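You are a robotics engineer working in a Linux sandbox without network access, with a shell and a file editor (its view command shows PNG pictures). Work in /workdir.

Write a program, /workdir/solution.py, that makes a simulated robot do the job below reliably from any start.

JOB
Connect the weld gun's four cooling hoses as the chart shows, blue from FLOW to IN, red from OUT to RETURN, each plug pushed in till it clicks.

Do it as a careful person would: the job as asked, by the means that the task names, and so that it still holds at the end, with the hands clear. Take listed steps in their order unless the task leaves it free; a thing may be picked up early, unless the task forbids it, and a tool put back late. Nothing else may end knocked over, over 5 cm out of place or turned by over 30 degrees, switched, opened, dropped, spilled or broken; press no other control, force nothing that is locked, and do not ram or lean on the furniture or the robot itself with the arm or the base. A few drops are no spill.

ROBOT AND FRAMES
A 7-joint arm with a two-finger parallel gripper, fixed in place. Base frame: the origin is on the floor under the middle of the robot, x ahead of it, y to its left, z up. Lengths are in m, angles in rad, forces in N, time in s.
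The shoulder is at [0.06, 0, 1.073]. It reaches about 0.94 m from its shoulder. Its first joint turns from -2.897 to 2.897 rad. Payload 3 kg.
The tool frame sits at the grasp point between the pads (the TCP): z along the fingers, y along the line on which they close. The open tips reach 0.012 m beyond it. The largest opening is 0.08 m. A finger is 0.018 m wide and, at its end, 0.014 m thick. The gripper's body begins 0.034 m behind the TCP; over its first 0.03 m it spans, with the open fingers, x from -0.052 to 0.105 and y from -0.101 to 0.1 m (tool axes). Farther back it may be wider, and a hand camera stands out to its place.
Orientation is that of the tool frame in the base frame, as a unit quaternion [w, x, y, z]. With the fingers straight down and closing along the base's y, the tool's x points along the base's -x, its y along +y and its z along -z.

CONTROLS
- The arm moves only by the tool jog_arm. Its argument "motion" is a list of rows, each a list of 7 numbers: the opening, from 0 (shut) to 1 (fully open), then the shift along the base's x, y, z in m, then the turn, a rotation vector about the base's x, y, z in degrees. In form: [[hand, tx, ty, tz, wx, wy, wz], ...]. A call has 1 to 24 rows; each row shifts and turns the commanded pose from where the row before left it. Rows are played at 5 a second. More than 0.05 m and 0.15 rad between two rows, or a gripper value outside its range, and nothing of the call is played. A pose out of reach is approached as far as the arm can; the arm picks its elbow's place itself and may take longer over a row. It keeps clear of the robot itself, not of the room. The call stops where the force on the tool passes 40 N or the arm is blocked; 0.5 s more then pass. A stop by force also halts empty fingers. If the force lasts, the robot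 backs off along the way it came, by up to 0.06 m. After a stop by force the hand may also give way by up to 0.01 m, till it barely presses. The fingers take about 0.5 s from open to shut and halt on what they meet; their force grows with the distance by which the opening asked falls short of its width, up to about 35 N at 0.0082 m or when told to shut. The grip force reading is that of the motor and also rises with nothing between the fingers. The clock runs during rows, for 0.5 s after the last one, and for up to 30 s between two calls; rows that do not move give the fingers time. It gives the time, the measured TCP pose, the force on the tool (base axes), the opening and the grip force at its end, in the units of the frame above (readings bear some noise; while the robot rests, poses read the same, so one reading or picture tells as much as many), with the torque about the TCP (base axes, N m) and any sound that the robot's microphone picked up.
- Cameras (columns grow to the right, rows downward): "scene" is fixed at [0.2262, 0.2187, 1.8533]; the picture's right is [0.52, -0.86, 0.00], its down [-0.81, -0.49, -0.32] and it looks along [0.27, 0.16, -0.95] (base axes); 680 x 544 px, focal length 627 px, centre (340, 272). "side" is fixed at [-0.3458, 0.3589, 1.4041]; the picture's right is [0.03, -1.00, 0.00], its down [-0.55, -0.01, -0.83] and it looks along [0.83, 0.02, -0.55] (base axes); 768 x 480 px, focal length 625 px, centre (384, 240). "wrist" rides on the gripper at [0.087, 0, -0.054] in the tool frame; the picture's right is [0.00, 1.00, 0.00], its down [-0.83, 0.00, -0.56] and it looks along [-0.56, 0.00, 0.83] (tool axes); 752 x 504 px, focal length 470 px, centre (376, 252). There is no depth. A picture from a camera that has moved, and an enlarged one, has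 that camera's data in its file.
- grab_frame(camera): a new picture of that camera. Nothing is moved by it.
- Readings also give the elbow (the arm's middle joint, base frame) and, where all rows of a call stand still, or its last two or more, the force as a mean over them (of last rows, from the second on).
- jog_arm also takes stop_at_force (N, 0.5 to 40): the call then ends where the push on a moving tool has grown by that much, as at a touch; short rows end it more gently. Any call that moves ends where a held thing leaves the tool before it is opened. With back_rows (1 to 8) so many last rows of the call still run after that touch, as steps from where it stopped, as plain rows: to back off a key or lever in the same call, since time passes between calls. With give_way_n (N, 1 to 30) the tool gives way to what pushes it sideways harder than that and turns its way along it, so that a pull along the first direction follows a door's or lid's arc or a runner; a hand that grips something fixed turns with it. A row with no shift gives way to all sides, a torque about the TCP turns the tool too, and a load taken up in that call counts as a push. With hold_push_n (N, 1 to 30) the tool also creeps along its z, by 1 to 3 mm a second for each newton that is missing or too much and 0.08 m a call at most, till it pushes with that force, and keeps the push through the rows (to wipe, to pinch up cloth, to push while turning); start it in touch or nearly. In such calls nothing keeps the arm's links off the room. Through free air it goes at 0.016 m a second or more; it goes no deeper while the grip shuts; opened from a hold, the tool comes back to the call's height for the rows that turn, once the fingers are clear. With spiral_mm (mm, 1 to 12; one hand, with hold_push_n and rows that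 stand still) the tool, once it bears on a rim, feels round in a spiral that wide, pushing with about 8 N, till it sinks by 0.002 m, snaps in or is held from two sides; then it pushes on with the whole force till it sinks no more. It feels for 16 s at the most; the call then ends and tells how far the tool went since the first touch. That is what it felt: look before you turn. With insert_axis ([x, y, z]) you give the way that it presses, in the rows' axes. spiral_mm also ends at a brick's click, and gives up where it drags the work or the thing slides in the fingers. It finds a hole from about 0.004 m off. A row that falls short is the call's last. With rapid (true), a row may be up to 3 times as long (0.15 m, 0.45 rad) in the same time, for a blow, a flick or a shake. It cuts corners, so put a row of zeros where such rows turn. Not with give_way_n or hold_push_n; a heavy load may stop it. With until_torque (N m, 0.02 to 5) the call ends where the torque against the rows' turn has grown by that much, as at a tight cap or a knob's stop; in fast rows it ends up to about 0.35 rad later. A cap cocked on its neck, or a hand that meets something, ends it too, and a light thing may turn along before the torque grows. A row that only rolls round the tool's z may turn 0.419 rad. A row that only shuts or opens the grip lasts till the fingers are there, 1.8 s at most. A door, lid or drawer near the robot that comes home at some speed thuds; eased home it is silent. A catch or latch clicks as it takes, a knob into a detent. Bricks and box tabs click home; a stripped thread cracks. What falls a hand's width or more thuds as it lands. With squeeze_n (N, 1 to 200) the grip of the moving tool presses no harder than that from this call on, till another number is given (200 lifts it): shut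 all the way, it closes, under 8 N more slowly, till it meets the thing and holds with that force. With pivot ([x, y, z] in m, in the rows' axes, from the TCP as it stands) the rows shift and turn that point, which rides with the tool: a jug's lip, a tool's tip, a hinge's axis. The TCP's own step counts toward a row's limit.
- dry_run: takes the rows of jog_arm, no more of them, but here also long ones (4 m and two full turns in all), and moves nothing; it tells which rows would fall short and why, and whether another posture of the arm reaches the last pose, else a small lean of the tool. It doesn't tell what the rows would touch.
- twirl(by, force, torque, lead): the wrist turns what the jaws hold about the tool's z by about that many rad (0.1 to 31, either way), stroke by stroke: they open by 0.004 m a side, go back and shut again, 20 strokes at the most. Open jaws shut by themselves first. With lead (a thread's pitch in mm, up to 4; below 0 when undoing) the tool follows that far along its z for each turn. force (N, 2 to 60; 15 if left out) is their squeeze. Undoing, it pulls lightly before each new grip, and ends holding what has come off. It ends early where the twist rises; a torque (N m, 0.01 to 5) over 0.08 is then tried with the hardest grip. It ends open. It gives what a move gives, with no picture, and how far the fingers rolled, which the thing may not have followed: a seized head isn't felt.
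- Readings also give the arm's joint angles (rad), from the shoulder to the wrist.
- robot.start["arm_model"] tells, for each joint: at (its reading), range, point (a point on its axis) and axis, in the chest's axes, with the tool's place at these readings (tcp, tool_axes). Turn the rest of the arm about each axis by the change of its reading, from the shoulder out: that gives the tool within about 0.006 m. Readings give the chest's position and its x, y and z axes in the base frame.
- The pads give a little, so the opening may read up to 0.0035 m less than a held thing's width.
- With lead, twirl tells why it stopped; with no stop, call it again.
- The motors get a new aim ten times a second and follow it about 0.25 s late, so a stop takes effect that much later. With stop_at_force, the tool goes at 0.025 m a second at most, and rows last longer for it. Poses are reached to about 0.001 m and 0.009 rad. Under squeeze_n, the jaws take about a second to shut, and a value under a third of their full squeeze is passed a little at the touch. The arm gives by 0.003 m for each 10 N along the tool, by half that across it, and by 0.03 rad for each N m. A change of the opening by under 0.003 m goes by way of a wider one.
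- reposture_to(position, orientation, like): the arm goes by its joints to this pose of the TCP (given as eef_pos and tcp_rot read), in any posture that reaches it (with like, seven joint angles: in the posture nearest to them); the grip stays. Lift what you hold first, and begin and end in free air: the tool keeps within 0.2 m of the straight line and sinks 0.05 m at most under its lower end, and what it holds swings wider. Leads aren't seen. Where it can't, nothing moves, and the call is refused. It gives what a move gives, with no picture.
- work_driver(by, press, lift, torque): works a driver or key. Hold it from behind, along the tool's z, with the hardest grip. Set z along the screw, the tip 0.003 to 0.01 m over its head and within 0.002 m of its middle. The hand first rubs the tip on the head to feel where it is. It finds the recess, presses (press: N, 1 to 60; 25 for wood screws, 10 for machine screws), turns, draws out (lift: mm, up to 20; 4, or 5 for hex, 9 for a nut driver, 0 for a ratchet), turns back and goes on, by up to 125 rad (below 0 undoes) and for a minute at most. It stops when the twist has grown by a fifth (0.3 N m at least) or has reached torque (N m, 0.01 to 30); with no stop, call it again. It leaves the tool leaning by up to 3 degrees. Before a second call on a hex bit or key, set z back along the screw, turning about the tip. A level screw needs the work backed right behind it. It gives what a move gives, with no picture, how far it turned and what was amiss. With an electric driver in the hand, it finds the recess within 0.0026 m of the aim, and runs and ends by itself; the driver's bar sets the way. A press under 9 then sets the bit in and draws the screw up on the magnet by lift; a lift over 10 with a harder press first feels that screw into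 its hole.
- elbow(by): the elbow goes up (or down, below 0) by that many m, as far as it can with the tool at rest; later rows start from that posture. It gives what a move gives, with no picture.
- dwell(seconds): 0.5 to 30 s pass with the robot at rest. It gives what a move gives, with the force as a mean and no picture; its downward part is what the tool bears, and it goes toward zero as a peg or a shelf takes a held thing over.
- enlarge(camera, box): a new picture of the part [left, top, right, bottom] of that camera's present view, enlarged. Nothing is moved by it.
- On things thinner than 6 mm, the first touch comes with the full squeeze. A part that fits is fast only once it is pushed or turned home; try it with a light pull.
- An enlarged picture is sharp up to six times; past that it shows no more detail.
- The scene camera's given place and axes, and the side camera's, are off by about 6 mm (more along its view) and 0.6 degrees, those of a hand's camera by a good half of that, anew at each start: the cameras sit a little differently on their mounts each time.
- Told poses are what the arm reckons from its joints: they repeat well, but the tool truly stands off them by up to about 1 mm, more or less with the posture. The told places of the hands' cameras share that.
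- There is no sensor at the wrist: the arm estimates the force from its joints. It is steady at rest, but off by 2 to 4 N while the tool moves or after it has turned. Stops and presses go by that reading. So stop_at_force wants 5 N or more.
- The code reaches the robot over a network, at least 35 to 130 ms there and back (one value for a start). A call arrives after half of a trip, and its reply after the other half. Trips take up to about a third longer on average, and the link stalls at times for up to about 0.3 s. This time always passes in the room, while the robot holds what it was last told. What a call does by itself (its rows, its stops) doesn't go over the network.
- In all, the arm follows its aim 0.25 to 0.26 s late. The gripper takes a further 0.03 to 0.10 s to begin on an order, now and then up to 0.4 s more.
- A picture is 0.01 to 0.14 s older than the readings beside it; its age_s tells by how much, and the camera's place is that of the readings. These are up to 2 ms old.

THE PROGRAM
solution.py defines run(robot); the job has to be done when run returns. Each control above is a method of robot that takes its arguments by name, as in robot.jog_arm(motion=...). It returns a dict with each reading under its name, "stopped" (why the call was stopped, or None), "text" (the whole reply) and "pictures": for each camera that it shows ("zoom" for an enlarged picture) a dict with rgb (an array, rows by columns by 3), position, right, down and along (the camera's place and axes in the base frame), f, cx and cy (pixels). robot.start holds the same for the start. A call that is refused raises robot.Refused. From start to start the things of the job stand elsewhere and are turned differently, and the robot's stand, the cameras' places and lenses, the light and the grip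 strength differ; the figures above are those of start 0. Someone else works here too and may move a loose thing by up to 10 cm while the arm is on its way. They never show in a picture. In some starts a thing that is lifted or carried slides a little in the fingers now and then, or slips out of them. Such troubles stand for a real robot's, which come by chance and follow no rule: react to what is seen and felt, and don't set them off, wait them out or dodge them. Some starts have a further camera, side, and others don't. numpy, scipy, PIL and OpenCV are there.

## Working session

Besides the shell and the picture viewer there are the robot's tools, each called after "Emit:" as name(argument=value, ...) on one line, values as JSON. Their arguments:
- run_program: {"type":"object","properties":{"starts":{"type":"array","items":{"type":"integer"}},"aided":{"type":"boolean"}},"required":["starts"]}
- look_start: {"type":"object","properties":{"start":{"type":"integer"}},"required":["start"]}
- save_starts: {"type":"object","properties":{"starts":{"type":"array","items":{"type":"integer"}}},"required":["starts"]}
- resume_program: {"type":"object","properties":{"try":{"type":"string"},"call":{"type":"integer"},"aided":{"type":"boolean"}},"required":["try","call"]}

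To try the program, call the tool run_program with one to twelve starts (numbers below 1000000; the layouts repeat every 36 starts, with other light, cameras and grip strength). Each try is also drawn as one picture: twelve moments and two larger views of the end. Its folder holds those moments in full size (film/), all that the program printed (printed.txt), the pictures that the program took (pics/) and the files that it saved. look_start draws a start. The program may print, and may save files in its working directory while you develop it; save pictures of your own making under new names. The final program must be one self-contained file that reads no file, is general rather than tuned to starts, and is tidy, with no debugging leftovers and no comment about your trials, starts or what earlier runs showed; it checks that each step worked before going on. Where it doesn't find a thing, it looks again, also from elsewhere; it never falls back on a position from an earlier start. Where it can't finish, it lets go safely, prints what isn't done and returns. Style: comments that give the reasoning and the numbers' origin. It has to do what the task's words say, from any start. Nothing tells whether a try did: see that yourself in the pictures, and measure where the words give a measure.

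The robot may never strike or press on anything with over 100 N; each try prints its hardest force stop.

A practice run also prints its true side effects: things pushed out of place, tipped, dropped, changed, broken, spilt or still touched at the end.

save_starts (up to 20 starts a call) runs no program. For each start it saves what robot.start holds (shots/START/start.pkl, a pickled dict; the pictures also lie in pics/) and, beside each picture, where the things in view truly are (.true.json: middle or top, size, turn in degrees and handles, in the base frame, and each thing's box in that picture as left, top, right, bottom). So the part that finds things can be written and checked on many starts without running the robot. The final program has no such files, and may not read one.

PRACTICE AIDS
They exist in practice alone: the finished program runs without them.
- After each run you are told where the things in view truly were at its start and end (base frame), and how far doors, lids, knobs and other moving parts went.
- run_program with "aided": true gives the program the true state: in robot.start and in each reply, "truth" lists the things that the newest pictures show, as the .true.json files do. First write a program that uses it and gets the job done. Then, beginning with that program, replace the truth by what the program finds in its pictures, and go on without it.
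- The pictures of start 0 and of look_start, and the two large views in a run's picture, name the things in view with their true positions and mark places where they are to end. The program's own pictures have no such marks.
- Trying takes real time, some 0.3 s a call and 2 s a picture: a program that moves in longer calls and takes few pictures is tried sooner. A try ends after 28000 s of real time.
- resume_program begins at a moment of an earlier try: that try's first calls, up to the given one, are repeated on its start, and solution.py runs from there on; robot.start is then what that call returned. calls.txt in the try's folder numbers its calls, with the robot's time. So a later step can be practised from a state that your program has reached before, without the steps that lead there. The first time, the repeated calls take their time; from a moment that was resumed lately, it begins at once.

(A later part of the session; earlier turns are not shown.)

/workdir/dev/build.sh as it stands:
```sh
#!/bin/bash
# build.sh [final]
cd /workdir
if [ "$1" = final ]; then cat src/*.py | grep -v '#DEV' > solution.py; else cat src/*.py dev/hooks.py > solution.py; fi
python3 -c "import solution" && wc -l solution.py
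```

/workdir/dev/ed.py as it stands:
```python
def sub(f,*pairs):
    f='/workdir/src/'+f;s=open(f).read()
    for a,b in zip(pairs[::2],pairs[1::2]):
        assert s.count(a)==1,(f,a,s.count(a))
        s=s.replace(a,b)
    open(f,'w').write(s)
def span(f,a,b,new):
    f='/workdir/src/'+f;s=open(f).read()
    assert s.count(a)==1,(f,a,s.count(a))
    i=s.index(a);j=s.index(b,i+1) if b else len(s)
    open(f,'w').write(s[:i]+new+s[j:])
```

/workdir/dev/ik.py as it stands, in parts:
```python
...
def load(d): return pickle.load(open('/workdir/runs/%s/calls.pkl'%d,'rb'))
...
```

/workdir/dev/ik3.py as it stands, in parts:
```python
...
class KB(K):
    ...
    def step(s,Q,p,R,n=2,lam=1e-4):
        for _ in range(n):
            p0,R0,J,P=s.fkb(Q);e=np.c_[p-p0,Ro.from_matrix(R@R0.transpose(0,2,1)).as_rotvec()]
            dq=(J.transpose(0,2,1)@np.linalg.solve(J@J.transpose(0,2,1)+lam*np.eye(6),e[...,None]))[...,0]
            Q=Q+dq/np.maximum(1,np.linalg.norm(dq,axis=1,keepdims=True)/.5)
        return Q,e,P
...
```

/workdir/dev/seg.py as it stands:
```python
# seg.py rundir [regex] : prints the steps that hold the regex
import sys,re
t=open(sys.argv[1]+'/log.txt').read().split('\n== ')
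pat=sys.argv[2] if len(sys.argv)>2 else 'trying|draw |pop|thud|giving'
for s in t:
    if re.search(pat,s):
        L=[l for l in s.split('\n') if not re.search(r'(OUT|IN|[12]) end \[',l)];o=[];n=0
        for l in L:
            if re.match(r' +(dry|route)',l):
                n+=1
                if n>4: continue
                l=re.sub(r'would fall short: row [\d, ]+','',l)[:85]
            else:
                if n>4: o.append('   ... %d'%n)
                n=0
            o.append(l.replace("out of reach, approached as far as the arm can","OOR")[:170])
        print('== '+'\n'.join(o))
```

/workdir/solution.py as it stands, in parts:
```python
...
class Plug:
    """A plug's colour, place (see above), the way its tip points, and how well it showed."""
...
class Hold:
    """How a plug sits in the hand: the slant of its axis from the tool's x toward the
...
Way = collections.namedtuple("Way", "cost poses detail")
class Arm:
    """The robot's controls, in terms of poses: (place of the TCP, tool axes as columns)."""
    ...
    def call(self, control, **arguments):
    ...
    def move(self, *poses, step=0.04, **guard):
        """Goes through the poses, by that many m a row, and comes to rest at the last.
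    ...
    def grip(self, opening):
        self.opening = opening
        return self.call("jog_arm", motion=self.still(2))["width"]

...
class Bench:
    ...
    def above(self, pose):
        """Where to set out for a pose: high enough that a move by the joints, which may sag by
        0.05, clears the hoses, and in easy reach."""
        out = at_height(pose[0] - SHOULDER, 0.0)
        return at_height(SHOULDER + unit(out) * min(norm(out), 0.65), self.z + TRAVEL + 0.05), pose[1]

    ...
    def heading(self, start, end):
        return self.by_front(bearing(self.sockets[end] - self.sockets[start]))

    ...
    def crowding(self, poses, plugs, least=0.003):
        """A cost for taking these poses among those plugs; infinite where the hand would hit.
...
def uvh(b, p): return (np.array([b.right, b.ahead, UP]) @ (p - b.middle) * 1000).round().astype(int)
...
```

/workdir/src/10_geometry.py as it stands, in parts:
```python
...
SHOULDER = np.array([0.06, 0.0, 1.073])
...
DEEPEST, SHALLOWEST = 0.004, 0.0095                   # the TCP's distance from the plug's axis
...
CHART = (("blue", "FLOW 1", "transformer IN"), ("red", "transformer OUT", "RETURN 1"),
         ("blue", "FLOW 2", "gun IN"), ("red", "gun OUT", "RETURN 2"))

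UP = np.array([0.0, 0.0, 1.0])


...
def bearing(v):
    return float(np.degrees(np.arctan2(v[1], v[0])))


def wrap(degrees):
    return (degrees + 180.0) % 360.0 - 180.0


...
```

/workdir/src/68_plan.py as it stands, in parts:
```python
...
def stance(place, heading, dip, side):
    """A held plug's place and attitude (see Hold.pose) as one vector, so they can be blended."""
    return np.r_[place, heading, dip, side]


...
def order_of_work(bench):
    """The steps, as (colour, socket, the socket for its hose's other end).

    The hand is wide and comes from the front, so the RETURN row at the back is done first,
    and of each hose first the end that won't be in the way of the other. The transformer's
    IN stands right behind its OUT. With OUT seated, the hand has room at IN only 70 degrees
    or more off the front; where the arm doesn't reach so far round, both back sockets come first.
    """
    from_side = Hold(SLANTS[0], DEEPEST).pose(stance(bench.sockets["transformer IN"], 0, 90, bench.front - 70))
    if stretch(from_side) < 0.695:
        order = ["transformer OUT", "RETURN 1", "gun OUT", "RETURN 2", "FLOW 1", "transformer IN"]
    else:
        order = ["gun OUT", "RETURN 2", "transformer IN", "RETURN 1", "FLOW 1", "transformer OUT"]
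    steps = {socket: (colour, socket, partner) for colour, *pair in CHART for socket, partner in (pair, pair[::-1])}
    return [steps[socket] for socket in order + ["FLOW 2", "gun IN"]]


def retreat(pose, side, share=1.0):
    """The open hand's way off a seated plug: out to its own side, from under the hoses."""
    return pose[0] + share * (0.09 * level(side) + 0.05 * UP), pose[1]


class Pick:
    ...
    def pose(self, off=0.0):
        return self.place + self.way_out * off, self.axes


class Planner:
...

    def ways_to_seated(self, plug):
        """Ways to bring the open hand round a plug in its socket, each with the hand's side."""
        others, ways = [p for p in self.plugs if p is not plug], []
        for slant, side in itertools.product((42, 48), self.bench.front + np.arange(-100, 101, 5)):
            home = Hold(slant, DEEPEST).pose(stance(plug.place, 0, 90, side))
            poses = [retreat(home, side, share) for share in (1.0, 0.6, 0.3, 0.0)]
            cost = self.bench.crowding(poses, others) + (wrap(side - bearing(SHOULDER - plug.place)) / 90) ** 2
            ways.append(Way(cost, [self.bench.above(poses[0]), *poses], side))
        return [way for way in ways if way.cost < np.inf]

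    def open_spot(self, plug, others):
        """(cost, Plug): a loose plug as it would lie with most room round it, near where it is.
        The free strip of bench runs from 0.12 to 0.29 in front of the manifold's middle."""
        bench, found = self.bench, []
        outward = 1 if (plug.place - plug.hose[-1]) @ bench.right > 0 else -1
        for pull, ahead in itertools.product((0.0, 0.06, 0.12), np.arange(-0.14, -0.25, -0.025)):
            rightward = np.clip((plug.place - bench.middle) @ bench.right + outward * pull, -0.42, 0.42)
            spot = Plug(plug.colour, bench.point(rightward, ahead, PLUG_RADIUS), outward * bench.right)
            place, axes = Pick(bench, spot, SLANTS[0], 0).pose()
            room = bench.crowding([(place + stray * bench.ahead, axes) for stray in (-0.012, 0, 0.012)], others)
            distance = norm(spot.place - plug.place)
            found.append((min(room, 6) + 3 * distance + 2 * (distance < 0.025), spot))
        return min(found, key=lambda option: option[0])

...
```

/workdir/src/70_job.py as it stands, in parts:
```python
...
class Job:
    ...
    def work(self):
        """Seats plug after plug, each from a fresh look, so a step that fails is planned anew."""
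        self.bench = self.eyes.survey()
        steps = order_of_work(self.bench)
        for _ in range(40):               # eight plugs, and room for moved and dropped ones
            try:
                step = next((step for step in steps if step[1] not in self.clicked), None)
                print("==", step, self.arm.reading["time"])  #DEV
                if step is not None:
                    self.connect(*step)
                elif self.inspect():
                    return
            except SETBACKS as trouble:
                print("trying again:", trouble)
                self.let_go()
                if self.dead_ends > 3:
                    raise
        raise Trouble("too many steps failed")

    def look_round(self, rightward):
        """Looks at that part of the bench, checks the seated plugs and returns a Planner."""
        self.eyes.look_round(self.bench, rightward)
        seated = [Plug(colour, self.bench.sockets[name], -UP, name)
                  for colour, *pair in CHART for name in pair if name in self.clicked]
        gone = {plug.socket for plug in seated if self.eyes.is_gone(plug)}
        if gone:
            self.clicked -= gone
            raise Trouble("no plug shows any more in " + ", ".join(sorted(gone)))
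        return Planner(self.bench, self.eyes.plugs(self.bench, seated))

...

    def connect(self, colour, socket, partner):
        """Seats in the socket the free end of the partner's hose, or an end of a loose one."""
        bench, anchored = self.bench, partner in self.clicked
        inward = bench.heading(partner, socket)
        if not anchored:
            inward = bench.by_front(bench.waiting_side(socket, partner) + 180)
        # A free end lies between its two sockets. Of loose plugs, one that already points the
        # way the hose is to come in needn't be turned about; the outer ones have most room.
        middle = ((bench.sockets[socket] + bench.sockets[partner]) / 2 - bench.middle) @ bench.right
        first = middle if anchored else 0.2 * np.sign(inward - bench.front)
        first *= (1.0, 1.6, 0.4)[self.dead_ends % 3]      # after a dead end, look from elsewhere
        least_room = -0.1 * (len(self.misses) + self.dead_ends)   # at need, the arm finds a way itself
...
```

```bash
cd /workdir && python3 - <<'E'
exec(open('/workdir/dev/ed.py').read())
sub('10_geometry.py','''         ("blue", "FLOW 2", "gun IN"), ("red", "gun OUT", "RETURN 2"))
''','''         ("blue", "FLOW 2", "gun IN"), ("red", "gun OUT", "RETURN 2"))
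COLOUR = {socket: colour for colour, *pair in CHART for socket in pair}
PARTNER = {one: other for _, *pair in CHART for one, other in (pair, pair[::-1])}
''')
sub('68_plan.py','''    """The steps, as (colour, socket, the socket for its hose's other end).
''','''    """The sockets in the order in which they are filled.
''','''    steps = {socket: (colour, socket, partner) for colour, *pair in CHART for socket, partner in (pair, pair[::-1])}
    return [steps[socket] for socket in order + ["FLOW 2", "gun IN"]]
''','''    return order + ["FLOW 2", "gun IN"]
''')
span('68_plan.py','    def ways_to_seated(self','    def open_spot(','''    def ways_to_seated(self, plug):
        """Ways to bring the open hand round a plug in its socket, each with the hand's side.
        It never comes from under the plug's own hose, nor bends one at its root (a cost of 4)."""
        bench, others, ways = self.bench, [p for p in self.plugs if p is not plug], []
        arch = bench.heading(plug.socket, PARTNER[plug.socket])
        for slant, side in itertools.product((42, 48), bench.front + np.arange(-100, 101, 5)):
            home = Hold(slant, DEEPEST).pose(stance(plug.place, 0, 90, side))
            poses = [retreat(home, side, share) for share in (1.0, 0.6, 0.3, 0.0)]
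            cost = bench.crowding(poses, others) + (wrap(side - bearing(SHOULDER - plug.place)) / 90) ** 2
            if cost < 4 and abs(wrap(side - arch)) > 60:
                ways.append(Way(cost, [bench.above(poses[0]), *poses], side))
        return ways

''')
sub('70_job.py','''        steps = order_of_work(self.bench)
''','''        order = order_of_work(self.bench)
''','''                step = next((step for step in steps if step[1] not in self.clicked), None)
                print("==", step, self.arm.reading["time"])  #DEV
                if step is not None:
                    self.connect(*step)
''','''                socket = next((name for name in order if name not in self.clicked), None)
                print("==", socket and (COLOUR[socket], socket, PARTNER[socket]), self.arm.reading["time"])  #DEV
                if socket is not None:
                    self.connect(socket)
''','''        seated = [Plug(colour, self.bench.sockets[name], -UP, name)
                  for colour, *pair in CHART for name in pair if name in self.clicked]
''','''        seated = [Plug(colour, self.bench.sockets[name], -UP, name)
                  for name, colour in COLOUR.items() if name in self.clicked]
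''','''    def connect(self, colour, socket, partner):
''','''    def connect(self, socket):
''','''        bench, anchored = self.bench, partner in self.clicked
''','''        bench, colour, partner = self.bench, COLOUR[socket], PARTNER[socket]
        anchored = partner in self.clicked
''')
E
dev/build.sh && cat > dev/inject.py <<'E'


_move = Arm.move
_carry = Job.carry
_rng = np.random.default_rng()
_count = [0]
def carry(self, poses, **guard):
    if len(poses) > 5 and not guard and _count[0] < 4 and _rng.random() < 0.35:
        _count[0] += 1
        k = int(_rng.integers(1, len(poses)))
        self.trail += poses
        self.arm.move(*poses[:k], step=0.025)
        print('INJECT drop at', k, 'of', len(poses), uvh(self.bench, self.arm.place))
        self.arm.grip(0.03); self.arm.call('dwell', seconds=1.0); self.arm.grip(0.0)
        self.arm.move(*poses[k:], step=0.025)
    else:
        _carry(self, poses, **guard)
Job.carry = carry
E
cat dev/inject.py >> solution.py
```

```text
1666 solution.py
```

Emit:
run_program(starts=[2,5,7,9,13,20])

```text
start 2: the program ran to its end; ended at 893 s after 466 calls; force stops 2, the hardest at 40 N; side effects: none; picture: runs/052_start2/film.png
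truly, at the start (base frame, m): blue hose middle [0.22, 0.551, 0.744]; blue hose plug middle [0.084, 0.669, 0.748], turned -130.0 degrees; blue hose plug middle [0.356, 0.431, 0.748], turned -130.0 degrees; red hose middle [0.311, 0.574, 0.744]; red hose plug middle [0.2, 0.716, 0.748], turned -141.0 degrees; red hose plug middle [0.421, 0.43, 0.748], turned -141.0 degrees; blue hose middle [0.636, 0.294, 0.746]; blue hose plug middle [0.478, 0.366, 0.748], turned 67.0 degrees; blue hose plug middle [0.74, 0.152, 0.748], turned -142.0 degrees; red hose middle [0.572, 0.349, 0.744]; red hose plug middle [0.449, 0.481, 0.748], turned -119.0 degrees; red hose plug middle [0.689, 0.209, 0.748], turned -138.0 degrees
truly, at the end (base frame, m): blue hose middle [0.482, 0.584, 0.911]; blue hose plug middle [0.45, 0.653, 0.831], turned 159.0 degrees; blue hose plug middle [0.519, 0.499, 0.809], turned 59.0 degrees; red hose middle [0.491, 0.566, 0.909]; red hose plug middle [0.564, 0.544, 0.809], turned -94.0 degrees; red hose plug middle [0.408, 0.61, 0.831], turned 147.0 degrees; blue hose middle [0.626, 0.426, 0.909]; blue hose plug middle [0.669, 0.391, 0.815], turned 76.0 degrees; blue hose plug middle [0.57, 0.448, 0.809], turned -146.0 degrees; red hose middle [0.657, 0.442, 0.899]; red hose plug middle [0.615, 0.493, 0.809], turned -116.0 degrees; red hose plug middle [0.709, 0.351, 0.815], turned 122.0 degrees
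INJECT drop at 2 of 8 [  73 -167  210]
trying again: no plug shows squarely between the pads
INJECT drop at 5 of 8 [ 54 -61 208]
trying again: no plug shows squarely between the pads
draw [ 351 -129    4] [-92.   0. -92.] [ 336 -165   20] 0.0 1.22
trying again: the fingers shut to 20.3 mm, not on one plug or hose
draw [ 323 -116    4] [-250.    0. -250.] [ 339 -165   20] 0.0 0.34
all four hoses are connected

start 5: the program ran to its end; ended at 692 s after 357 calls; force stops 0; side effects: none; picture: runs/052_start5/film.png
truly, at the start (base frame, m): blue hose middle [0.168, 0.386, 0.744]; blue hose plug middle [0.042, 0.516, 0.748], turned -135.0 degrees; blue hose plug middle [0.293, 0.255, 0.748], turned -135.0 degrees; red hose middle [0.212, 0.464, 0.744]; red hose plug middle [0.104, 0.61, 0.748], turned -143.0 degrees; red hose plug middle [0.318, 0.318, 0.748], turned -143.0 degrees; blue hose middle [0.573, 0.141, 0.744]; blue hose plug middle [0.464, 0.286, 0.748], turned -142.0 degrees; blue hose plug middle [0.68, -0.005, 0.748], turned -143.0 degrees; red hose middle [0.539, 0.111, 0.744]; red hose plug middle [0.427, 0.252, 0.748], turned -141.0 degrees; red hose plug middle [0.651, -0.032, 0.748], turned -141.0 degrees
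truly, at the end (base frame, m): blue hose middle [0.538, 0.365, 0.907]; blue hose plug middle [0.599, 0.32, 0.815], turned -135.0 degrees; blue hose plug middle [0.499, 0.378, 0.809], turned 32.0 degrees; red hose middle [0.581, 0.364, 0.901]; red hose plug middle [0.544, 0.423, 0.81], turned -124.0 degrees; red hose plug middle [0.639, 0.281, 0.815], turned 117.0 degrees; blue hose middle [0.41, 0.507, 0.91]; blue hose plug middle [0.379, 0.582, 0.831], turned 119.0 degrees; blue hose plug middle [0.448, 0.428, 0.809], turned 93.0 degrees; red hose middle [0.424, 0.499, 0.909]; red hose plug middle [0.337, 0.54, 0.831], turned 144.0 degrees; red hose plug middle [0.493, 0.474, 0.809], turned 171.0 degrees; hose chart middle [0.603, 0.601, 0.873], turned -49.0 degrees
draw [ 125 -179    4] [-51.   0. -51.] [ 105 -215   20] 0.0 0.2
INJECT drop at 2 of 8 [282 -83 209]
trying again: no plug shows squarely between the pads
not done: the plug in RETURN 2 may not be quite home

start 7: the program ran to its end; ended at 1023 s after 511 calls; force stops 0; side effects: none; picture: runs/052_start7/film.png
truly, at the start (base frame, m): blue hose middle [0.277, 0.58, 0.744]; blue hose plug middle [0.191, 0.736, 0.748], turned -145.0 degrees; blue hose plug middle [0.36, 0.421, 0.748], turned -149.0 degrees; red hose middle [0.275, 0.553, 0.75]; red hose plug middle [0.135, 0.668, 0.748], turned 53.0 degrees; red hose plug middle [0.415, 0.437, 0.748], turned -131.0 degrees; blue hose middle [0.681, 0.248, 0.744]; blue hose plug middle [0.534, 0.354, 0.748], turned -125.0 degrees; blue hose plug middle [0.827, 0.141, 0.748], turned -125.0 degrees; red hose middle [0.631, 0.215, 0.744]; red hose plug middle [0.491, 0.33, 0.748], turned -129.0 degrees; red hose plug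 middle [0.769, 0.098, 0.748], turned -129.0 degrees
truly, at the end (base frame, m): blue hose middle [0.477, 0.581, 0.909]; blue hose plug middle [0.519, 0.499, 0.809], turned -88.0 degrees; blue hose plug middle [0.45, 0.653, 0.831], turned -13.0 degrees; red hose middle [0.498, 0.564, 0.906]; red hose plug middle [0.408, 0.61, 0.831], turned -9.0 degrees; red hose plug middle [0.564, 0.545, 0.809], turned -120.0 degrees; blue hose middle [0.613, 0.435, 0.907]; blue hose plug middle [0.669, 0.391, 0.815], turned -169.0 degrees; blue hose plug middle [0.57, 0.448, 0.809], turned 51.0 degrees; red hose middle [0.652, 0.433, 0.901]; red hose plug middle [0.615, 0.493, 0.809], turned -141.0 degrees; red hose plug middle [0.709, 0.351, 0.815], turned 121.0 degrees
INJECT drop at 4 of 8 [ -39 -103  209]
trying again: no plug shows squarely between the pads
INJECT drop at 1 of 8 [ 374 -141  178]
trying again: no plug shows squarely between the pads
INJECT drop at 1 of 8 [-140 -186  179]
trying again: no plug shows squarely between the pads
draw [423 -75   4] [-54.   0. -54.] [ 378 -165   20] 0.0 0.87
all four hoses are connected

start 9: the program ran to its end; ended at 1107 s after 534 calls; force stops 0; side effects: none; picture: runs/052_start9/film.png
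truly, at the start (base frame, m): blue hose middle [0.207, 0.543, 0.744]; blue hose plug middle [0.07, 0.661, 0.748], turned -130.0 degrees; blue hose plug middle [0.342, 0.422, 0.748], turned -130.0 degrees; red hose middle [0.298, 0.633, 0.744]; red hose plug middle [0.196, 0.782, 0.748], turned -145.0 degrees; red hose plug middle [0.399, 0.483, 0.748], turned -145.0 degrees; blue hose middle [0.626, 0.232, 0.744]; blue hose plug middle [0.507, 0.368, 0.748], turned -138.0 degrees; blue hose plug middle [0.744, 0.095, 0.748], turned -138.0 degrees; red hose middle [0.504, 0.205, 0.744]; red hose plug middle [0.373, 0.329, 0.748], turned -133.0 degrees; red hose plug middle [0.634, 0.078, 0.748], turned -133.0 degrees
truly, at the end (base frame, m): blue hose middle [0.573, 0.472, 0.907]; blue hose plug middle [0.634, 0.426, 0.815], turned -147.0 degrees; blue hose plug middle [0.534, 0.484, 0.809], turned 37.0 degrees; red hose middle [0.438, 0.613, 0.909]; red hose plug middle [0.372, 0.646, 0.831], turned -122.0 degrees; red hose plug middle [0.529, 0.579, 0.809], turned 51.0 degrees; blue hose middle [0.447, 0.597, 0.909]; blue hose plug middle [0.484, 0.535, 0.809], turned -94.0 degrees; blue hose plug middle [0.415, 0.688, 0.831], turned 123.0 degrees; red hose middle [0.631, 0.448, 0.898]; red hose plug middle [0.674, 0.387, 0.816], turned 49.0 degrees; red hose plug middle [0.579, 0.529, 0.809], turned -60.0 degrees
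draw [49 18 58] [-245.   34. -245.] [ 128 -132  147] 34.46718635754648 2.34
trying again: the fingers shut to 0.0 mm, not on one plug or hose
draw [80 -2 59] [-83.  33. -83.] [ 128 -132  148] 33.208262727354814 2.85
INJECT drop at 6 of 8 [ 19 -30 209]
trying again: no plug shows squarely between the pads
hooked
draw [ -84 -120    4] [-46.   0. -46.] [ -46 -190   20] 0.0 0.54
all four hoses are connected

start 13: the program ran to its end; ended at 1037 s after 503 calls; force stops 0; side effects: none; picture: runs/052_start13/film.png
truly, at the start (base frame, m): blue hose middle [0.231, 0.459, 0.744]; blue hose plug middle [0.09, 0.573, 0.748], turned -128.0 degrees; blue hose plug middle [0.37, 0.344, 0.748], turned -128.0 degrees; red hose middle [0.358, 0.467, 0.744]; red hose plug middle [0.222, 0.587, 0.748], turned -131.0 degrees; red hose plug middle [0.493, 0.346, 0.748], turned -131.0 degrees; blue hose middle [0.566, 0.261, 0.744]; blue hose plug middle [0.428, 0.377, 0.748], turned -129.0 degrees; blue hose plug middle [0.703, 0.142, 0.748], turned -130.0 degrees; red hose middle [0.518, 0.159, 0.744]; red hose plug middle [0.366, 0.258, 0.748], turned -123.0 degrees; red hose plug middle [0.669, 0.058, 0.748], turned -123.0 degrees
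truly, at the end (base frame, m): blue hose middle [0.446, 0.547, 0.91]; blue hose plug middle [0.415, 0.618, 0.831], turned 134.0 degrees; blue hose plug middle [0.483, 0.464, 0.809], turned 79.0 degrees; red hose middle [0.619, 0.398, 0.901]; red hose plug middle [0.674, 0.316, 0.815], turned -49.0 degrees; red hose plug middle [0.58, 0.458, 0.809], turned 39.0 degrees; blue hose middle [0.575, 0.396, 0.908]; blue hose plug middle [0.634, 0.355, 0.815], turned -173.0 degrees; blue hose plug middle [0.534, 0.413, 0.809], turned 34.0 degrees; red hose middle [0.455, 0.54, 0.91]; red hose plug middle [0.372, 0.575, 0.831], turned 162.0 degrees; red hose plug middle [0.529, 0.509, 0.809], turned 139.0 degrees
draw [ 318 -102    4] [-29.   0. -29.] [ 297 -165   20] 0.0 0.98
INJECT drop at 7 of 12 [ 155 -195  325]
trying again: the arm couldn't follow its way
INJECT drop at 4 of 8 [ 121 -111  286]
trying again: no plug shows squarely between the pads
draw [ 239 -147    4] [-75.   0. -75.] [ 215 -190   20] 0.0 0.17
draw [152 -31  84] [-107.   64. -107.] [137 -90 164] 40.0 4.14
all four hoses are connected

start 20: the program ran to its end; ended at 899 s after 458 calls; force stops 0; side effects: none; picture: runs/052_start20/film.png
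truly, at the start (base frame, m): blue hose middle [0.21, 0.502, 0.744]; blue hose plug middle [0.087, 0.635, 0.748], turned -136.0 degrees; blue hose plug middle [0.332, 0.368, 0.748], turned -136.0 degrees; red hose middle [0.311, 0.571, 0.747]; red hose plug middle [0.23, 0.734, 0.748], turned -151.0 degrees; red hose plug middle [0.405, 0.417, 0.748], turned 29.0 degrees; blue hose middle [0.612, 0.237, 0.744]; blue hose plug middle [0.468, 0.347, 0.748], turned -127.0 degrees; blue hose plug middle [0.754, 0.126, 0.748], turned -127.0 degrees; red hose middle [0.599, 0.13, 0.744]; red hose plug middle [0.444, 0.224, 0.748], turned -121.0 degrees; red hose plug middle [0.753, 0.035, 0.748], turned -120.0 degrees
truly, at the end (base frame, m): blue hose middle [0.445, 0.547, 0.91]; blue hose plug middle [0.415, 0.617, 0.831], turned 162.0 degrees; blue hose plug middle [0.484, 0.464, 0.809], turned 97.0 degrees; red hose middle [0.62, 0.399, 0.901]; red hose plug middle [0.674, 0.316, 0.815], turned -62.0 degrees; red hose plug middle [0.58, 0.458, 0.809], turned 35.0 degrees; blue hose middle [0.574, 0.403, 0.906]; blue hose plug middle [0.534, 0.413, 0.809], turned -142.0 degrees; blue hose plug middle [0.634, 0.355, 0.815], turned 53.0 degrees; red hose middle [0.457, 0.548, 0.91]; red hose plug middle [0.372, 0.575, 0.831], turned 155.0 degrees; red hose plug middle [0.529, 0.509, 0.809], turned 72.0 degrees
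trying again: no plug shows squarely between the pads
INJECT drop at 2 of 8 [ 71 -75 210]
trying again: no plug shows squarely between the pads
INJECT drop at 7 of 8 [-30  -4 161]
trying again: no plug shows squarely between the pads
draw [  87 -127    4] [-60.   0. -60.] [  67 -190   20] 0.0 1.03
press transformer OUT -95
all four hoses are connected
```

```bash
cd /workdir && grep -v '  room' runs/052_start5/log.txt | cut -c1-200 | sed -n '1,140p'
```

```text
      call 29 44.4 elbow  {'out of reach, approached as far as the arm can': 'row 1'} [-1.3, 0.4, -0.6] [0.3307, 0.4906, 1.0097]
 survey [0.4963 0.426  0.7403] -135.0 [-3.1 -1.4 -2.7 -0.9  4.8  0.7  0.   0.2 -0.3 -0.   0.   0.4 -0.1] 7 [-0.03 -0.02]
== ('red', 'transformer OUT', 'RETURN 1') 50.6
  look 1 call 41
     0 red [-415 -145    9] head 170 dip -3 sc 0.92 mate 1
     1 red [ -41 -204   10] head -12 dip -4 sc 0.92 mate 0
     2 red [  64 -171   10] head 173 dip -5 sc 0.87 end [ 188 -245  111]
     3 blue [-394 -256   10] head 177 dip -4 sc 0.92 mate 4
     4 blue [ -14 -266    9] head -4 dip -4 sc 0.92 mate 3
     5 blue [  67 -120   10] head 171 dip -4 sc 0.84 end [ 397 -164   -2]
   picks [(2, 42.0, 0, 1.53), (0, 42.0, 0, 2.0), (1, 42.0, 0, 2.0), (2, 35.0, 0, 2.2)]
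  look 2 call 48
     0 red [ -41 -204   10] head -11 dip -4 sc 0.93 mate 2
     1 red [  64 -170   10] head 172 dip -5 sc 0.93 mate 3
     2 red [-415 -145    9] head 170 dip -3 sc 0.92 mate 0
     3 red [ 442 -216    9] head -10 dip -4 sc 0.92 mate 1
     4 blue [ -14 -266    9] head -4 dip -3 sc 0.94 mate 5
     5 blue [-394 -256   10] head 177 dip -4 sc 0.92 mate 4
     6 blue [ 443 -176   10] head -12 dip -5 sc 0.92 mate 7
     7 blue [  67 -120   10] head 171 dip -4 sc 0.92 mate 6
   picks [(1, 42.0, 0, 0.04), (1, 35.0, 0, 0.7), (0, 42.0, 0, 2.0), (2, 42.0, 0, 2.0)]
      set out 0 [ 0.4 -0.3  0.1  2.3  0.   1.2 -1.8] off 0.06 room 0.24
draw [ 125 -179    4] [-51.   0. -51.] [ 105 -215   20] 0.0 0.2
== ('red', 'transformer OUT', 'RETURN 1') 147.6
  look 3 call 68
     0 red [-416 -145   10] head 170 dip -3 sc 0.92 mate 1
     1 red [ -41 -204    9] head -12 dip -4 sc 0.92 mate 0
     2 red [  60 -216   10] head 180 dip -5 sc 0.90 end [ 178 -256  117]
     3 blue [-394 -256   10] head 177 dip -4 sc 0.92 mate 4
     4 blue [ -14 -266    9] head -4 dip -3 sc 0.92 mate 3
     5 blue [  67 -120   10] head 171 dip -4 sc 0.87 end [ 400 -164    0]
   picks [(2, 42.0, 0, 1.5), (0, 42.0, 0, 2.0), (1, 42.0, 0, 2.0), (2, 35.0, 0, 2.2)]
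  look 4 call 75
     0 red [  60 -216    9] head 179 dip -4 sc 0.95 mate 3
     1 red [ -40 -204   10] head -11 dip -4 sc 0.94 mate 2
     2 red [-416 -145   10] head 170 dip -3 sc 0.92 mate 1
     3 red [ 439 -211    8] head 2 dip -2 sc 0.92 mate 0
     4 blue [ -14 -266    9] head -4 dip -3 sc 0.95 mate 6
     5 blue [  67 -120   10] head 171 dip -4 sc 0.92 mate 7
     6 blue [-394 -256   10] head 177 dip -4 sc 0.92 mate 4
     7 blue [ 443 -176    9] head -11 dip -3 sc 0.92 mate 5
   picks [(0, 42.0, 0, 0.0), (0, 35.0, 0, 0.7), (1, 42.0, 0, 2.0), (2, 42.0, 0, 2.0)]
      set out 8 [-0.2 -0.3  0.4  2.3  0.7  1.6  0.8] off 0.01 room 0.02
   refit [-0.4  0.1  0.1] 2.1 1.0
   hold 84 slant 40.9 back 20.7 shallow 7.9 y 0.5 res 0.17 0.0151 [-0.1  0.4  0.5  2.5  0.7  0.8  0.5]
      choose [(8, 2.5, 0.08), (2, 2.5, 0.03), (0, 2.2, -0.01)]
   route side -170
   hold 89 slant 40.9 back 20.2 shallow 8.4 y 0.2 res 0.07 0.0151 [-0.9 -1.1  2.   1.8  0.2  1.   1.8]
   SEAT transformer OUT [ 1.  -0.9 -1.1] [-0.0001, 0.0001, -0.0092] [-0.3, -1.0, -1.4]
== ('red', 'RETURN 1', 'transformer OUT') 209.8
  look 5 call 101
     0 red transformer OUT mate 2
     1 red [ -41 -204   10] head -12 dip -3 sc 0.92 mate 3
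     2 red [ -34 -124   13] head -113 dip 47 sc 0.91 mate 0
     3 red [-415 -145    9] head 169 dip -0 sc 0.86 mate 1
     4 blue [ -14 -266   10] head -4 dip -3 sc 0.92 mate 5
     5 blue [-393 -256    9] head 177 dip 0 sc 0.90 mate 4
     6 blue [  67 -120   10] head 171 dip -4 sc 0.89 end [ 409 -165    1]
   picks [(2, 42.0, 30, 0.11), (2, 42.0, 15, 0.67), (2, 35.0, 30, 0.81), (2, 35.0, 15, 0.94)]
      set out 0 [ 0.8 -0.3 -0.2  2.4  0.4  1.  -0.3] off 0.04 room 0.39
   refit [-0.2  0.4 -0.6] 1.5 1.0
   hold 110 slant 40.8 back 22.2 shallow 5.4 y 0.8 res 0.35 0.0151 [ 0.9  0.3 -0.   2.4  1.1  0.4 -0.9]
      choose [(0, 1.2, 0.42), (1, 1.3, 0.42), (5, 2.2, 0.42)]
   route side -20
   hold 116 slant 41.5 back 21.9 shallow 5.6 y 0.7 res 0.30 0.0151 [ 0.5  0.6  0.2  1.9  1.1  0.8 -2.3]
   SEAT RETURN 1 [-1.4  2.5 -1.4] [-0.0005, 0.0011, -0.0066] [-0.8, -1.6, -1.6]
== ('red', 'gun OUT', 'RETURN 2') 266.6
  look 6 call 128
     0 red transformer OUT end [-339  197   66]
     1 red RETURN 1 end [ 94 -90 363]
     2 red [ -40 -205   10] head -12 dip -5 sc 0.87 end [-385 -150    2]
     3 blue [  67 -120   10] head 171 dip -6 sc 0.92 mate 4
     4 blue [ 443 -176    9] head -12 dip -4 sc 0.92 mate 3
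     5 blue [ -14 -266    9] head -4 dip -4 sc 0.92 end [ -92 -266  131]
   picks [(2, 42.0, 0, 1.5), (2, 35.0, 0, 2.2)]
  look 7 call 135
     2 red [ -41 -205   10] head -12 dip -5 sc 0.93 mate 3
     3 red [-416 -145    9] head 170 dip -3 sc 0.90 mate 2
     4 blue [ -14 -266    9] head -4 dip -4 sc 0.95 mate 7
     5 blue [  67 -120   10] head 171 dip -5 sc 0.94 mate 6
     6 blue [ 443 -176    9] head -12 dip -4 sc 0.92 mate 5
     7 blue [-394 -256   10] head 177 dip -3 sc 0.92 mate 4
   picks [(2, 42.0, 0, 0.0), (3, 42.0, 0, 0.0), (2, 35.0, 0, 0.7), (3, 35.0, 0, 0.7)]
      set out 0 [ 0.9 -0.2  0.3  2.2 -0.5  1.6 -0.9] off 0.01 room 0.25
   refit [ 0.1 -0.4 -0.1] 2.2 1.0
   hold 144 slant 40.1 back 20.5 shallow 8.0 y -0.6 res 0.43 0.0151 [ 0.8  0.4  0.3  2.4 -0.9  1.  -0.3]
      choose [(0, 2.3, 0.26), (4, 2.3, 0.3), (2, 2.5, 0.23)]
   route side -15
   hold 149 slant 40.6 back 19.7 shallow 9.2 y -0.2 res 0.44 0.0151 [ 0.7  0.8 -0.6  1.6  1.2  1.5 -2.5]
   SEAT gun OUT [-0.9  1.2 -1. ] [0.0004, -0.0001, -0.0095] [-0.8, 0.5, -0.1]
== ('red', 'RETURN 2', 'gun OUT') 327.4
  look 8 call 161
     0 red transformer OUT end [-11 -64 325]
     1 red RETURN 1 end [-173  113  111]
     2 red gun OUT mate 3
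     3 red [  62 -181   12] head -81 dip 47 sc 0.91 mate 2
     4 blue [  67 -120   10] head 170 dip -3 sc 0.92 mate 6
     5 blue [ -14 -266   10] head -4 dip -3 sc 0.91 end [-360 -257    1]
     6 blue [ 443 -176    8] head -10 dip -1 sc 0.91 mate 4
   picks [(3, 42.0, 0, 0.0), (3, 42.0, 15, 0.03), (3, 42.0, 30, 0.11), (3, 42.0, -15, 0.11)]
      set out 0 [ 0.7 -0.5 -0.1  2.4  0.   1.1 -0.3] off 0.03 room 0.22
   refit [-0.1 -0.1 -0.3] 0.8 1.0
   hold 170 slant 33.5 back 25.8 shallow 3.5 y 0.2 res 0.38 0.0151 [ 0.7  0.2 -0.   2.6  0.1  0.2 -0.4]
      choose [(4, 2.7, 0.21), (6, 3.1, 0.21), (7, 3.2, 0.21)]
   route side -80
   hold 173 slant 34.7 back 25.4 shallow 4.1 y -0.2 res 0.37 0.0151 [ 0.9  0.5 -0.2  2.1  2.6  0.5 -2.7]
   SEAT RETURN 2 [-0.5 -0.7 -0. ] [-0.002, -0.0001, -0.005] [0.8, 1.5, -4.9]
== ('blue', 'FLOW 1', 'transformer IN') 376.7
  look 9 call 185
     0 red transformer OUT end [-327  189   69]
     1 red RETURN 1 end [-147  139  143]
     4 blue [  67 -120   10] head 170 dip -4 sc 0.92 mate 5
     5 blue [ 443 -176    9] head -11 dip -3 sc 0.92 mate 4
     6 blue [ -13 -266   10] head -4 dip -3 sc 0.89 end [ -92 -259  121]
   picks [(5, 42.0, 0, 0.0), (5, 35.0, 0, 0.7), (6, 42.0, 0, 1.5), (6, 35.0, 0, 2.2)]
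      set out 0 [ 0.2  0.  -0.1  2.  -0.9  0.9 -1.5] off 0.02 room 0.29
   refit [ 0.1 -0.3 -0.9] 2.5 1.0
   hold 194 slant 39.9 back 21.9 shallow 7.9 y -0.6 res 0.51 0.0151 [ 0.2  0.6 -0.2  2.  -1.3  0.6 -0.8]
      choose [(0, 3.6, 0.3), (1, 3.7, 0.21), (5, 4.0, 0.35)]
   route side -40
   hold 200 slant 40.5 back 20.7 shallow 9.3 y -0.1 res 0.48 0.0151 [ 0.3  0.4  0.5  2.2  1.6  0.5 -2.5]
   hold 202 slant 40.5 back 20.7 shallow 9.4 y -0.6 res 0.43 0.0151 [ 0.3  0.4  0.4  2.2  1.5  0.6 -2.4]
   SEAT FLOW 1 [-0.4  1.8 -0.7] [0.0003, 0.0002, -0.0062] [-0.5, 0.7, -2.2]
== ('blue', 'transformer IN', 'FLOW 1') 430.5
  look 10 call 214
     0 blue FLOW 1 mate 6
     3 red gun OUT end [150 134 132]
     4 red RETURN 2 end [187 176 101]
     5 blue [ -14 -266    9] head -4 dip -2 sc 0.92 mate 7
     6 blue [-241 -166   12] head -109 dip 38 sc 0.92 mate 0
     7 blue [-393 -256    9] head 177 dip -1 sc 0.91 mate 5
   picks [(6, 42.0, 30, 0.12), (6, 42.0, 15, 0.28), (6, 42.0, 0, 0.45), (6, 42.0, -15, 0.6)]
      set out 1 [ 1.6 -0.4 -0.5  2.3  0.2  1.   0.2] off 0.06 room 0.27
   refit [-0.2  0.1 -0.8] 0.1 1.0
   hold 223 slant 41.9 back 21.0 shallow 4.9 y 0.7 res 0.08 0.0151 [ 1.7  0.4 -0.4  2.3  1.2  0.6 -0.6]
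      choose [(1, 1.3, 0.24), (0, 1.3, 0.17), (4, 1.7, 0.13)]
   route side -170
   hold 227 slant 42.0 back 21.1 shallow 6.7 y 0.4 res 0.16 0.0151 [ 2.   1.1 -1.   1.5  0.1  1.1  1.8]
   SEAT transformer IN [ 1.4 -1.4 -1.3] [0.0016, -0.0013, -0.0139] [1.3, -2.7, -0.5]
== ('blue', 'FLOW 2', 'gun IN') 475.2
```

```bash
cd /workdir && python3 dev/seg.py runs/052_start2 'passed' | grep -v '  room'; python3 dev/seg.py runs/052_start9 'hooked' | grep -v '  room'
```

```text
== ('red', 'RETURN 1', 'transformer OUT') 177.0
  look 4 call 109
     0 red transformer OUT mate 3
     1 red [-81 -95  10] head 180 dip -5 sc 0.89 mate 2
     2 red [ 298 -117    7] head -3 dip 6 sc 0.76 mate 1
     3 red [-145 -247   14] head -19 dip 65 sc 0.47 mate 0
     4 blue [ -93 -196    9] head 1 dip -3 sc 0.92 mate 6
     5 blue [  21 -159    9] head -159 dip -4 sc 0.83 end [ 341 -115    6]
     6 blue [-474 -220    7] head -178 dip 1 sc 0.66 mate 4
   picks [(3, 42.0, 0, 0.0), (3, 42.0, -15, 0.03), (3, 42.0, 15, 0.03), (3, 42.0, -30, 0.11)]
      set out 0 [ 0.9 -0.4  0.   2.4  0.5  1.  -1.4] off 0.01 room 0.35
   refit [-0.2  0.2  0.1] 1.4 1.0
   hold 118 slant 39.9 back 21.1 shallow 4.6 y -0.1 res 0.07 0.015 [ 0.9  0.3  0.2  2.5  1.2  0.3 -2. ]
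      choose [(2, 2.0, 0.41), (6, 2.3, 0.41), (4, 2.4, 0.41)]
   route side -65
   hold 123 slant 39.8 back 20.7 shallow 4.8 y 0.4 res 0.06 0.015 [ 0.9  0.7 -0.1  1.7  1.9  0.3 -2.1]
      call 125 force [14.6, -1.8, 4.6]
   SEAT RETURN 1 [-1.2 -1.5  1.9] [-0.0017, -0.0017, -0.0037] [14.6, -1.8, 4.6]
      call 126 force [12.0, -3.2, -16.3]
   hold 129 slant 31.1 back 32.8 shallow 11.6 y -1.2 res 1.33 0.0149 [ 0.9  0.7 -0.1  1.7  1.9  0.3 -2.1]
   hold 131 slant 30.8 back 33.0 shallow 11.7 y -1.2 res 1.17 0.0149 [ 0.8  0.7 -0.1  1.8  2.1  0.5 -2.4]
      call 133 242.3 jog_arm stopped in row 4: the force on the tool passed its limit at 40 N (the readings are from af {} [-1.6, -2.3, 0.6] [0.5597, 0.5338, 0.8327]
   SEAT RETURN 1 [ 0.1 -0.  -1.6] [-0.0003, 0.0004, -0.0126] [-1.6, -2.3, 0.6]
   hold 136 slant 35.0 back 29.3 shallow 9.3 y 0.0 res 0.15 0.0147 [ 0.9  0.7 -0.1  1.7  2.2  0.5 -2.4]
   hold 138 slant 34.9 back 29.0 shallow 9.3 y 0.1 res 0.09 0.0147 [ 0.9  0.7 -0.1  1.7  2.   0.4 -2.3]
   SEAT RETURN 1 [ 0.7  0.2 -2.8] [0.0002, -0.0002, -0.0077] [-1.1, -2.4, -2.6]
== ('blue', 'FLOW 2', 'gun IN') 626.1
  look 13 call 349
     6 blue [ -7 -81  10] head 166 dip -3 sc 0.80 end [ 342 -117   14]
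   picks []
  look 14 call 356
     6 blue [ -7 -81  10] head 166 dip -3 sc 0.81 mate 7
     7 blue [ 379 -116    9] head -1 dip -2 sc 0.75 mate 6
   picks []
      set out 1 [ 0.2  0.3  0.   1.6 -0.   1.3 -1.3] off 0.09 room 0.80
draw [ 351 -129    4] [-92.   0. -92.] [ 336 -165   20] 0.0 1.22
      call 362 660.9 jog_arm stopped in row 1: the force on the tool passed its limit at 40 N (the readings are from af {} [-1.4, -0.2, 2.2] [0.7242, 0.1784, 0.7521]
trying again: the fingers shut to 20.3 mm, not on one plug or hose
== ('red', 'RETURN 2', 'gun OUT') 543.0
  look 13 call 266
     0 red gun OUT mate 1
     1 red [  33 -194   13] head -84 dip 57 sc 0.90 mate 0
     2 red [ -50 -131   10] head -14 dip -5 sc 0.89 end [-392  -64    3]
     3 blue [  89 -133   10] head 175 dip -4 sc 0.92 mate 5
     5 blue [ 468 -159    9] head -6 dip -1 sc 0.91 mate 3
   picks [(1, 42.0, 0, 0.0), (1, 42.0, -15, 0.03), (1, 42.0, 15, 0.03), (1, 42.0, -30, 0.11)]
      set out 0 [ 0.2 -0.4  0.6  2.4  0.3  0.9 -0.3] off 0.04 room 0.23
   refit [-0.2 -0.9  0.9] 4.0 1.0
   hold 275 slant 39.4 back 21.2 shallow 6.8 y -0.1 res 0.40 0.015 [ 0.4  0.4  0.4  2.4 -0.5  0.2  0.2]
      choose [(0, 0.9, 0.15), (2, 1.3, 0.3), (9, 1.0, 0.07)]
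   route side -115
INJECT drop at 6 of 8 [ 19 -30 209]
   hold 284 None 0.0051 [ 1.5  1.  -0.6  1.7  1.1 -0.2 -0.2]
   hold 286 None 0.0051 [ 1.3  0.9 -0.4  1.8  1.  -0.3 -0.3]
   hold 288 None 0.0051 [ 1.7  1.1 -0.8  1.7  1.2 -0.  -0.1]
   hold 290 None 0.0051 [ 1.1  0.8 -0.2  1.8  0.9 -0.4 -0.4]
trying again: no plug shows squarely between the pads
      call 293 603.1 jog_arm stopped in row 10: the force on the tool changed by as much as was asked; the commanded po {} [0.4, -0.6, 4.0] [0.4246, 0.3786, 0.8046]
      call 296 617.2 jog_arm stopped in row 17: the force on the tool changed by as much as was asked; the commanded po {} [3.9, 2.1, -2.0] [0.4178, 0.3684, 1.0343]
hooked
      call 297 622.5 jog_arm  {'heard': 'thud'} [-0.5, 1.1, 1.1] [0.46, 0.3922, 1.0351]
```

View /workdir/runs/052_start5/film.png

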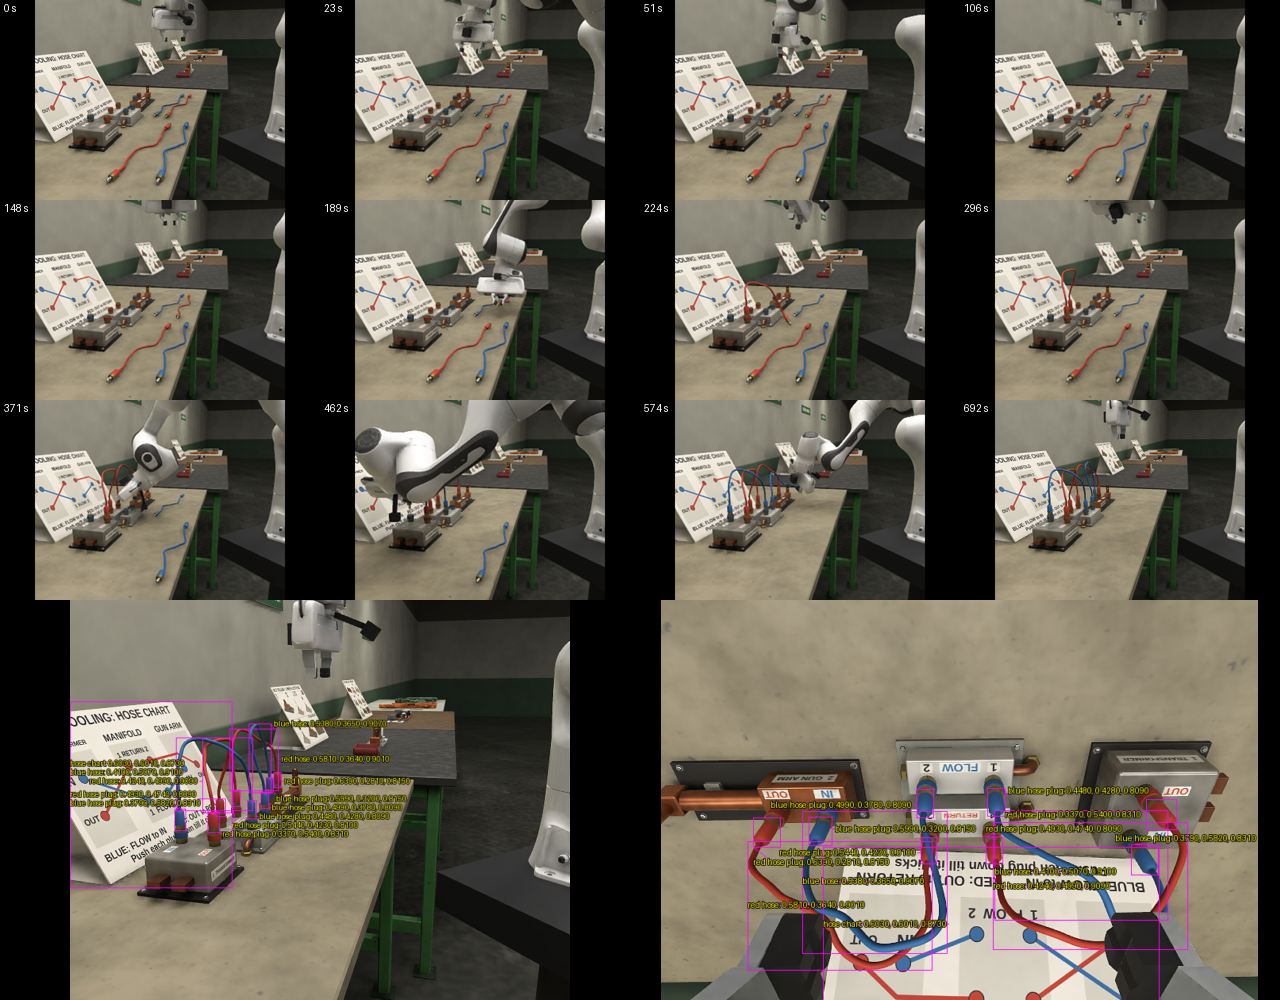

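```bash
cd /workdir && grep PROUD runs/052_start5/log.txt runs/052_start20/log.txt runs/052_start9/log.txt| cut -c1-330; python3 - <<'E'
import pickle
s,J=pickle.load(open('runs/052_start5/calls.pkl','rb'))
for i,(c,a,r) in enumerate(J):
    if 'spiral_mm' in a:
        print(i+1,r['time'],J[i-1][2]['time'],r['stopped'],r['force'],r['moment'],r['eef_pos'],'| after open',J[i+1][2]['eef_pos'],J[i+1][2]['force'])
i=[i for i,(c,a,r) in enumerate(J) if 'spiral_mm' in a][3]
print(J[i][2]['text'])
E
```

```text
runs/052_start5/log.txt:   PROUD [('FLOW 1', [-0.3, -0.3, 0.0]), ('transformer IN', [-0.2, 0.8]), ('transformer OUT', [-1.2, 0.3, 0.7]), ('RETURN 1', [0.2, 1.3, 1.1]), ('FLOW 2', [-0.3, -0.5, -0.9]), ('gun IN', [-0.3, -0.6, -0.6]), ('gun OUT', [1.0, 1.6, 0.7]), ('RETURN 2', [1.4, 2.1, 0.8])]
runs/052_start5/log.txt:   PROUD [('FLOW 1', [-1.1, -0.8, -0.1]), ('transformer IN', [-0.5, 0.9]), ('transformer OUT', [-0.9, 0.3, 1.3]), ('RETURN 1', [0.8, 0.9, 1.5]), ('FLOW 2', [-0.7, -0.2, -0.4]), ('gun IN', [-0.0, -0.9, -1.1]), ('gun OUT', [1.3, 0.8, 0.5]), ('RETURN 2', [1.6, 0.9, 1.6])]
runs/052_start20/log.txt:   PROUD [('FLOW 1', [-1.4, -0.8, 0.1]), ('transformer IN', [-0.9, 0.5]), ('transformer OUT', [0.2, 1.2, 2.7]), ('RETURN 1', [0.4, 0.3, 1.3]), ('FLOW 2', [-1.1, -0.9, -0.7]), ('gun IN', [-0.1, -1.0, -1.5]), ('gun OUT', [1.1, 0.8, -0.8]), ('RETURN 2', [0.6, 0.4, -0.5])]
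runs/052_start20/log.txt:   PROUD [('FLOW 1', [-1.1, -0.7, -0.0]), ('transformer IN', [-0.7, 0.3]), ('transformer OUT', [-1.6, -0.5, 0.1]), ('RETURN 1', [-0.0, 0.2, 0.8]), ('FLOW 2', [-0.8, -1.1, -1.0]), ('gun IN', [0.0, -0.8, -1.7]), ('gun OUT', [1.0, 0.8, -0.7]), ('RETURN 2', [0.5, 0.5, 0.2])]
runs/052_start9/log.txt:   PROUD [('FLOW 1', [-1.3, -0.8, -0.2]), ('transformer IN', [-0.4, 0.4]), ('transformer OUT', [-1.5, -0.7, 0.2]), ('RETURN 1', [0.4, -0.7, 0.5]), ('FLOW 2', [-0.8, -0.7, -0.4]), ('gun IN', [-0.4, -0.8, -1.4]), ('gun OUT', [1.5, 0.8, 0.4]), ('RETURN 2', [0.4, 0.0, 0.1])]
91 204.5 200.4 stopped in row 4: it sank and bears again, or is held from two sides; the commanded pose is now the measured one [-0.3, -1.0, -1.4] [0.04, -0.17, -0.12] [0.3313, 0.5439, 0.842] | after open [0.3313, 0.5438, 0.842] [-0.8, -0.7, -2.3]
118 261.3 245.2 stopped in row 4: it sank and bears again, or is held from two sides; the commanded pose is now the measured one [-0.8, -1.6, -1.6] [0.31, 0.27, -0.01] [0.4948, 0.4711, 0.8219] | after open [0.4948, 0.4711, 0.8219] [-0.5, -1.9, -1.5]
151 322.1 318.4 stopped in row 4: it sank and bears again, or is held from two sides; the commanded pose is now the measured one [-0.8, 0.5, -0.1] [0.12, -0.1, -0.17] [0.6426, 0.2741, 0.8259] | after open [0.6426, 0.2741, 0.8259] [-0.9, 0.1, -0.5]
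175 371.4 360.3 stopped in row 4: it sank and bears again, or is held from two sides; the commanded pose is now the measured one [0.8, 1.5, -4.9] [0.26, 0.01, -0.22] [0.5405, 0.4196, 0.8268] | after open [0.5404, 0.4198, 0.8278] [-0.5, 1.0, -2.5]
204 425.2 419.9 stopped in row 4: it sank and bears again, or is held from two sides; the commanded pose is now the measured one [-0.5, 0.7, -2.2] [0.35, -0.08, -0.18] [0.4486, 0.4209, 0.8212] | after open [0.4486, 0.4209, 0.8212] [-1.0, 0.6, -2.0]
229 470.0 464.4 stopped in row 4: it sank and bears again, or is held from two sides; the commanded pose is now the measured one [1.3, -2.7, -0.5] [0.26, 0.05, -0.13] [0.3753, 0.5848, 0.8429] | after open [0.3753, 0.5848, 0.8429] [1.3, -1.8, -1.0]
266 542.0 536.9 stopped in row 4: it sank and bears again, or is held from two sides; the commanded pose is now the measured one [-0.9, 0.1, -2.3] [0.47, -0.09, -0.14] [0.4929, 0.3731, 0.8212] | after open [0.493, 0.3731, 0.8212] [-2.0, -0.9, -2.5]
326 642.6 638.5 stopped in row 4: it sank and bears again, or is held from two sides; the commanded pose is now the measured one [-0.2, -0.2, -0.6] [0.16, 0.2, -0.08] [0.5958, 0.3144, 0.8271] | after open [0.5957, 0.3145, 0.8271] [-0.4, -0.6, -1.4]
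time: 371.4
eef_pos: [0.5405, 0.4196, 0.8268]
tcp_rot: [0.422, -0.414, 0.781, 0.201]
force: [0.8, 1.5, -4.9]
mean force: [-0.35, 1.34, 5.4]
moment: [0.26, 0.01, -0.22]
width: 0.0151
gripper_force: 24.2
joint angles: [0.937, 0.576, -0.222, 2.037, 2.667, 0.49, -2.761]
elbow: [0.216, 0.1819, 1.2939]
joints allow a turn about the tool's z of: [5.411, -2.094]
the tool went since the first touch: [-0.002, -0.0001, -0.005]
chest position: [-0.0001, 0.0, 1.073]
chest axes: [[1.0, 0.0, 0.0], [0.0, 1.0, 0.0], [0.0, 0.0, 1.0]]
heard: snap
stopped in row 4: it sank and bears again, or is held from two sides; the commanded pose is now the measured one
```

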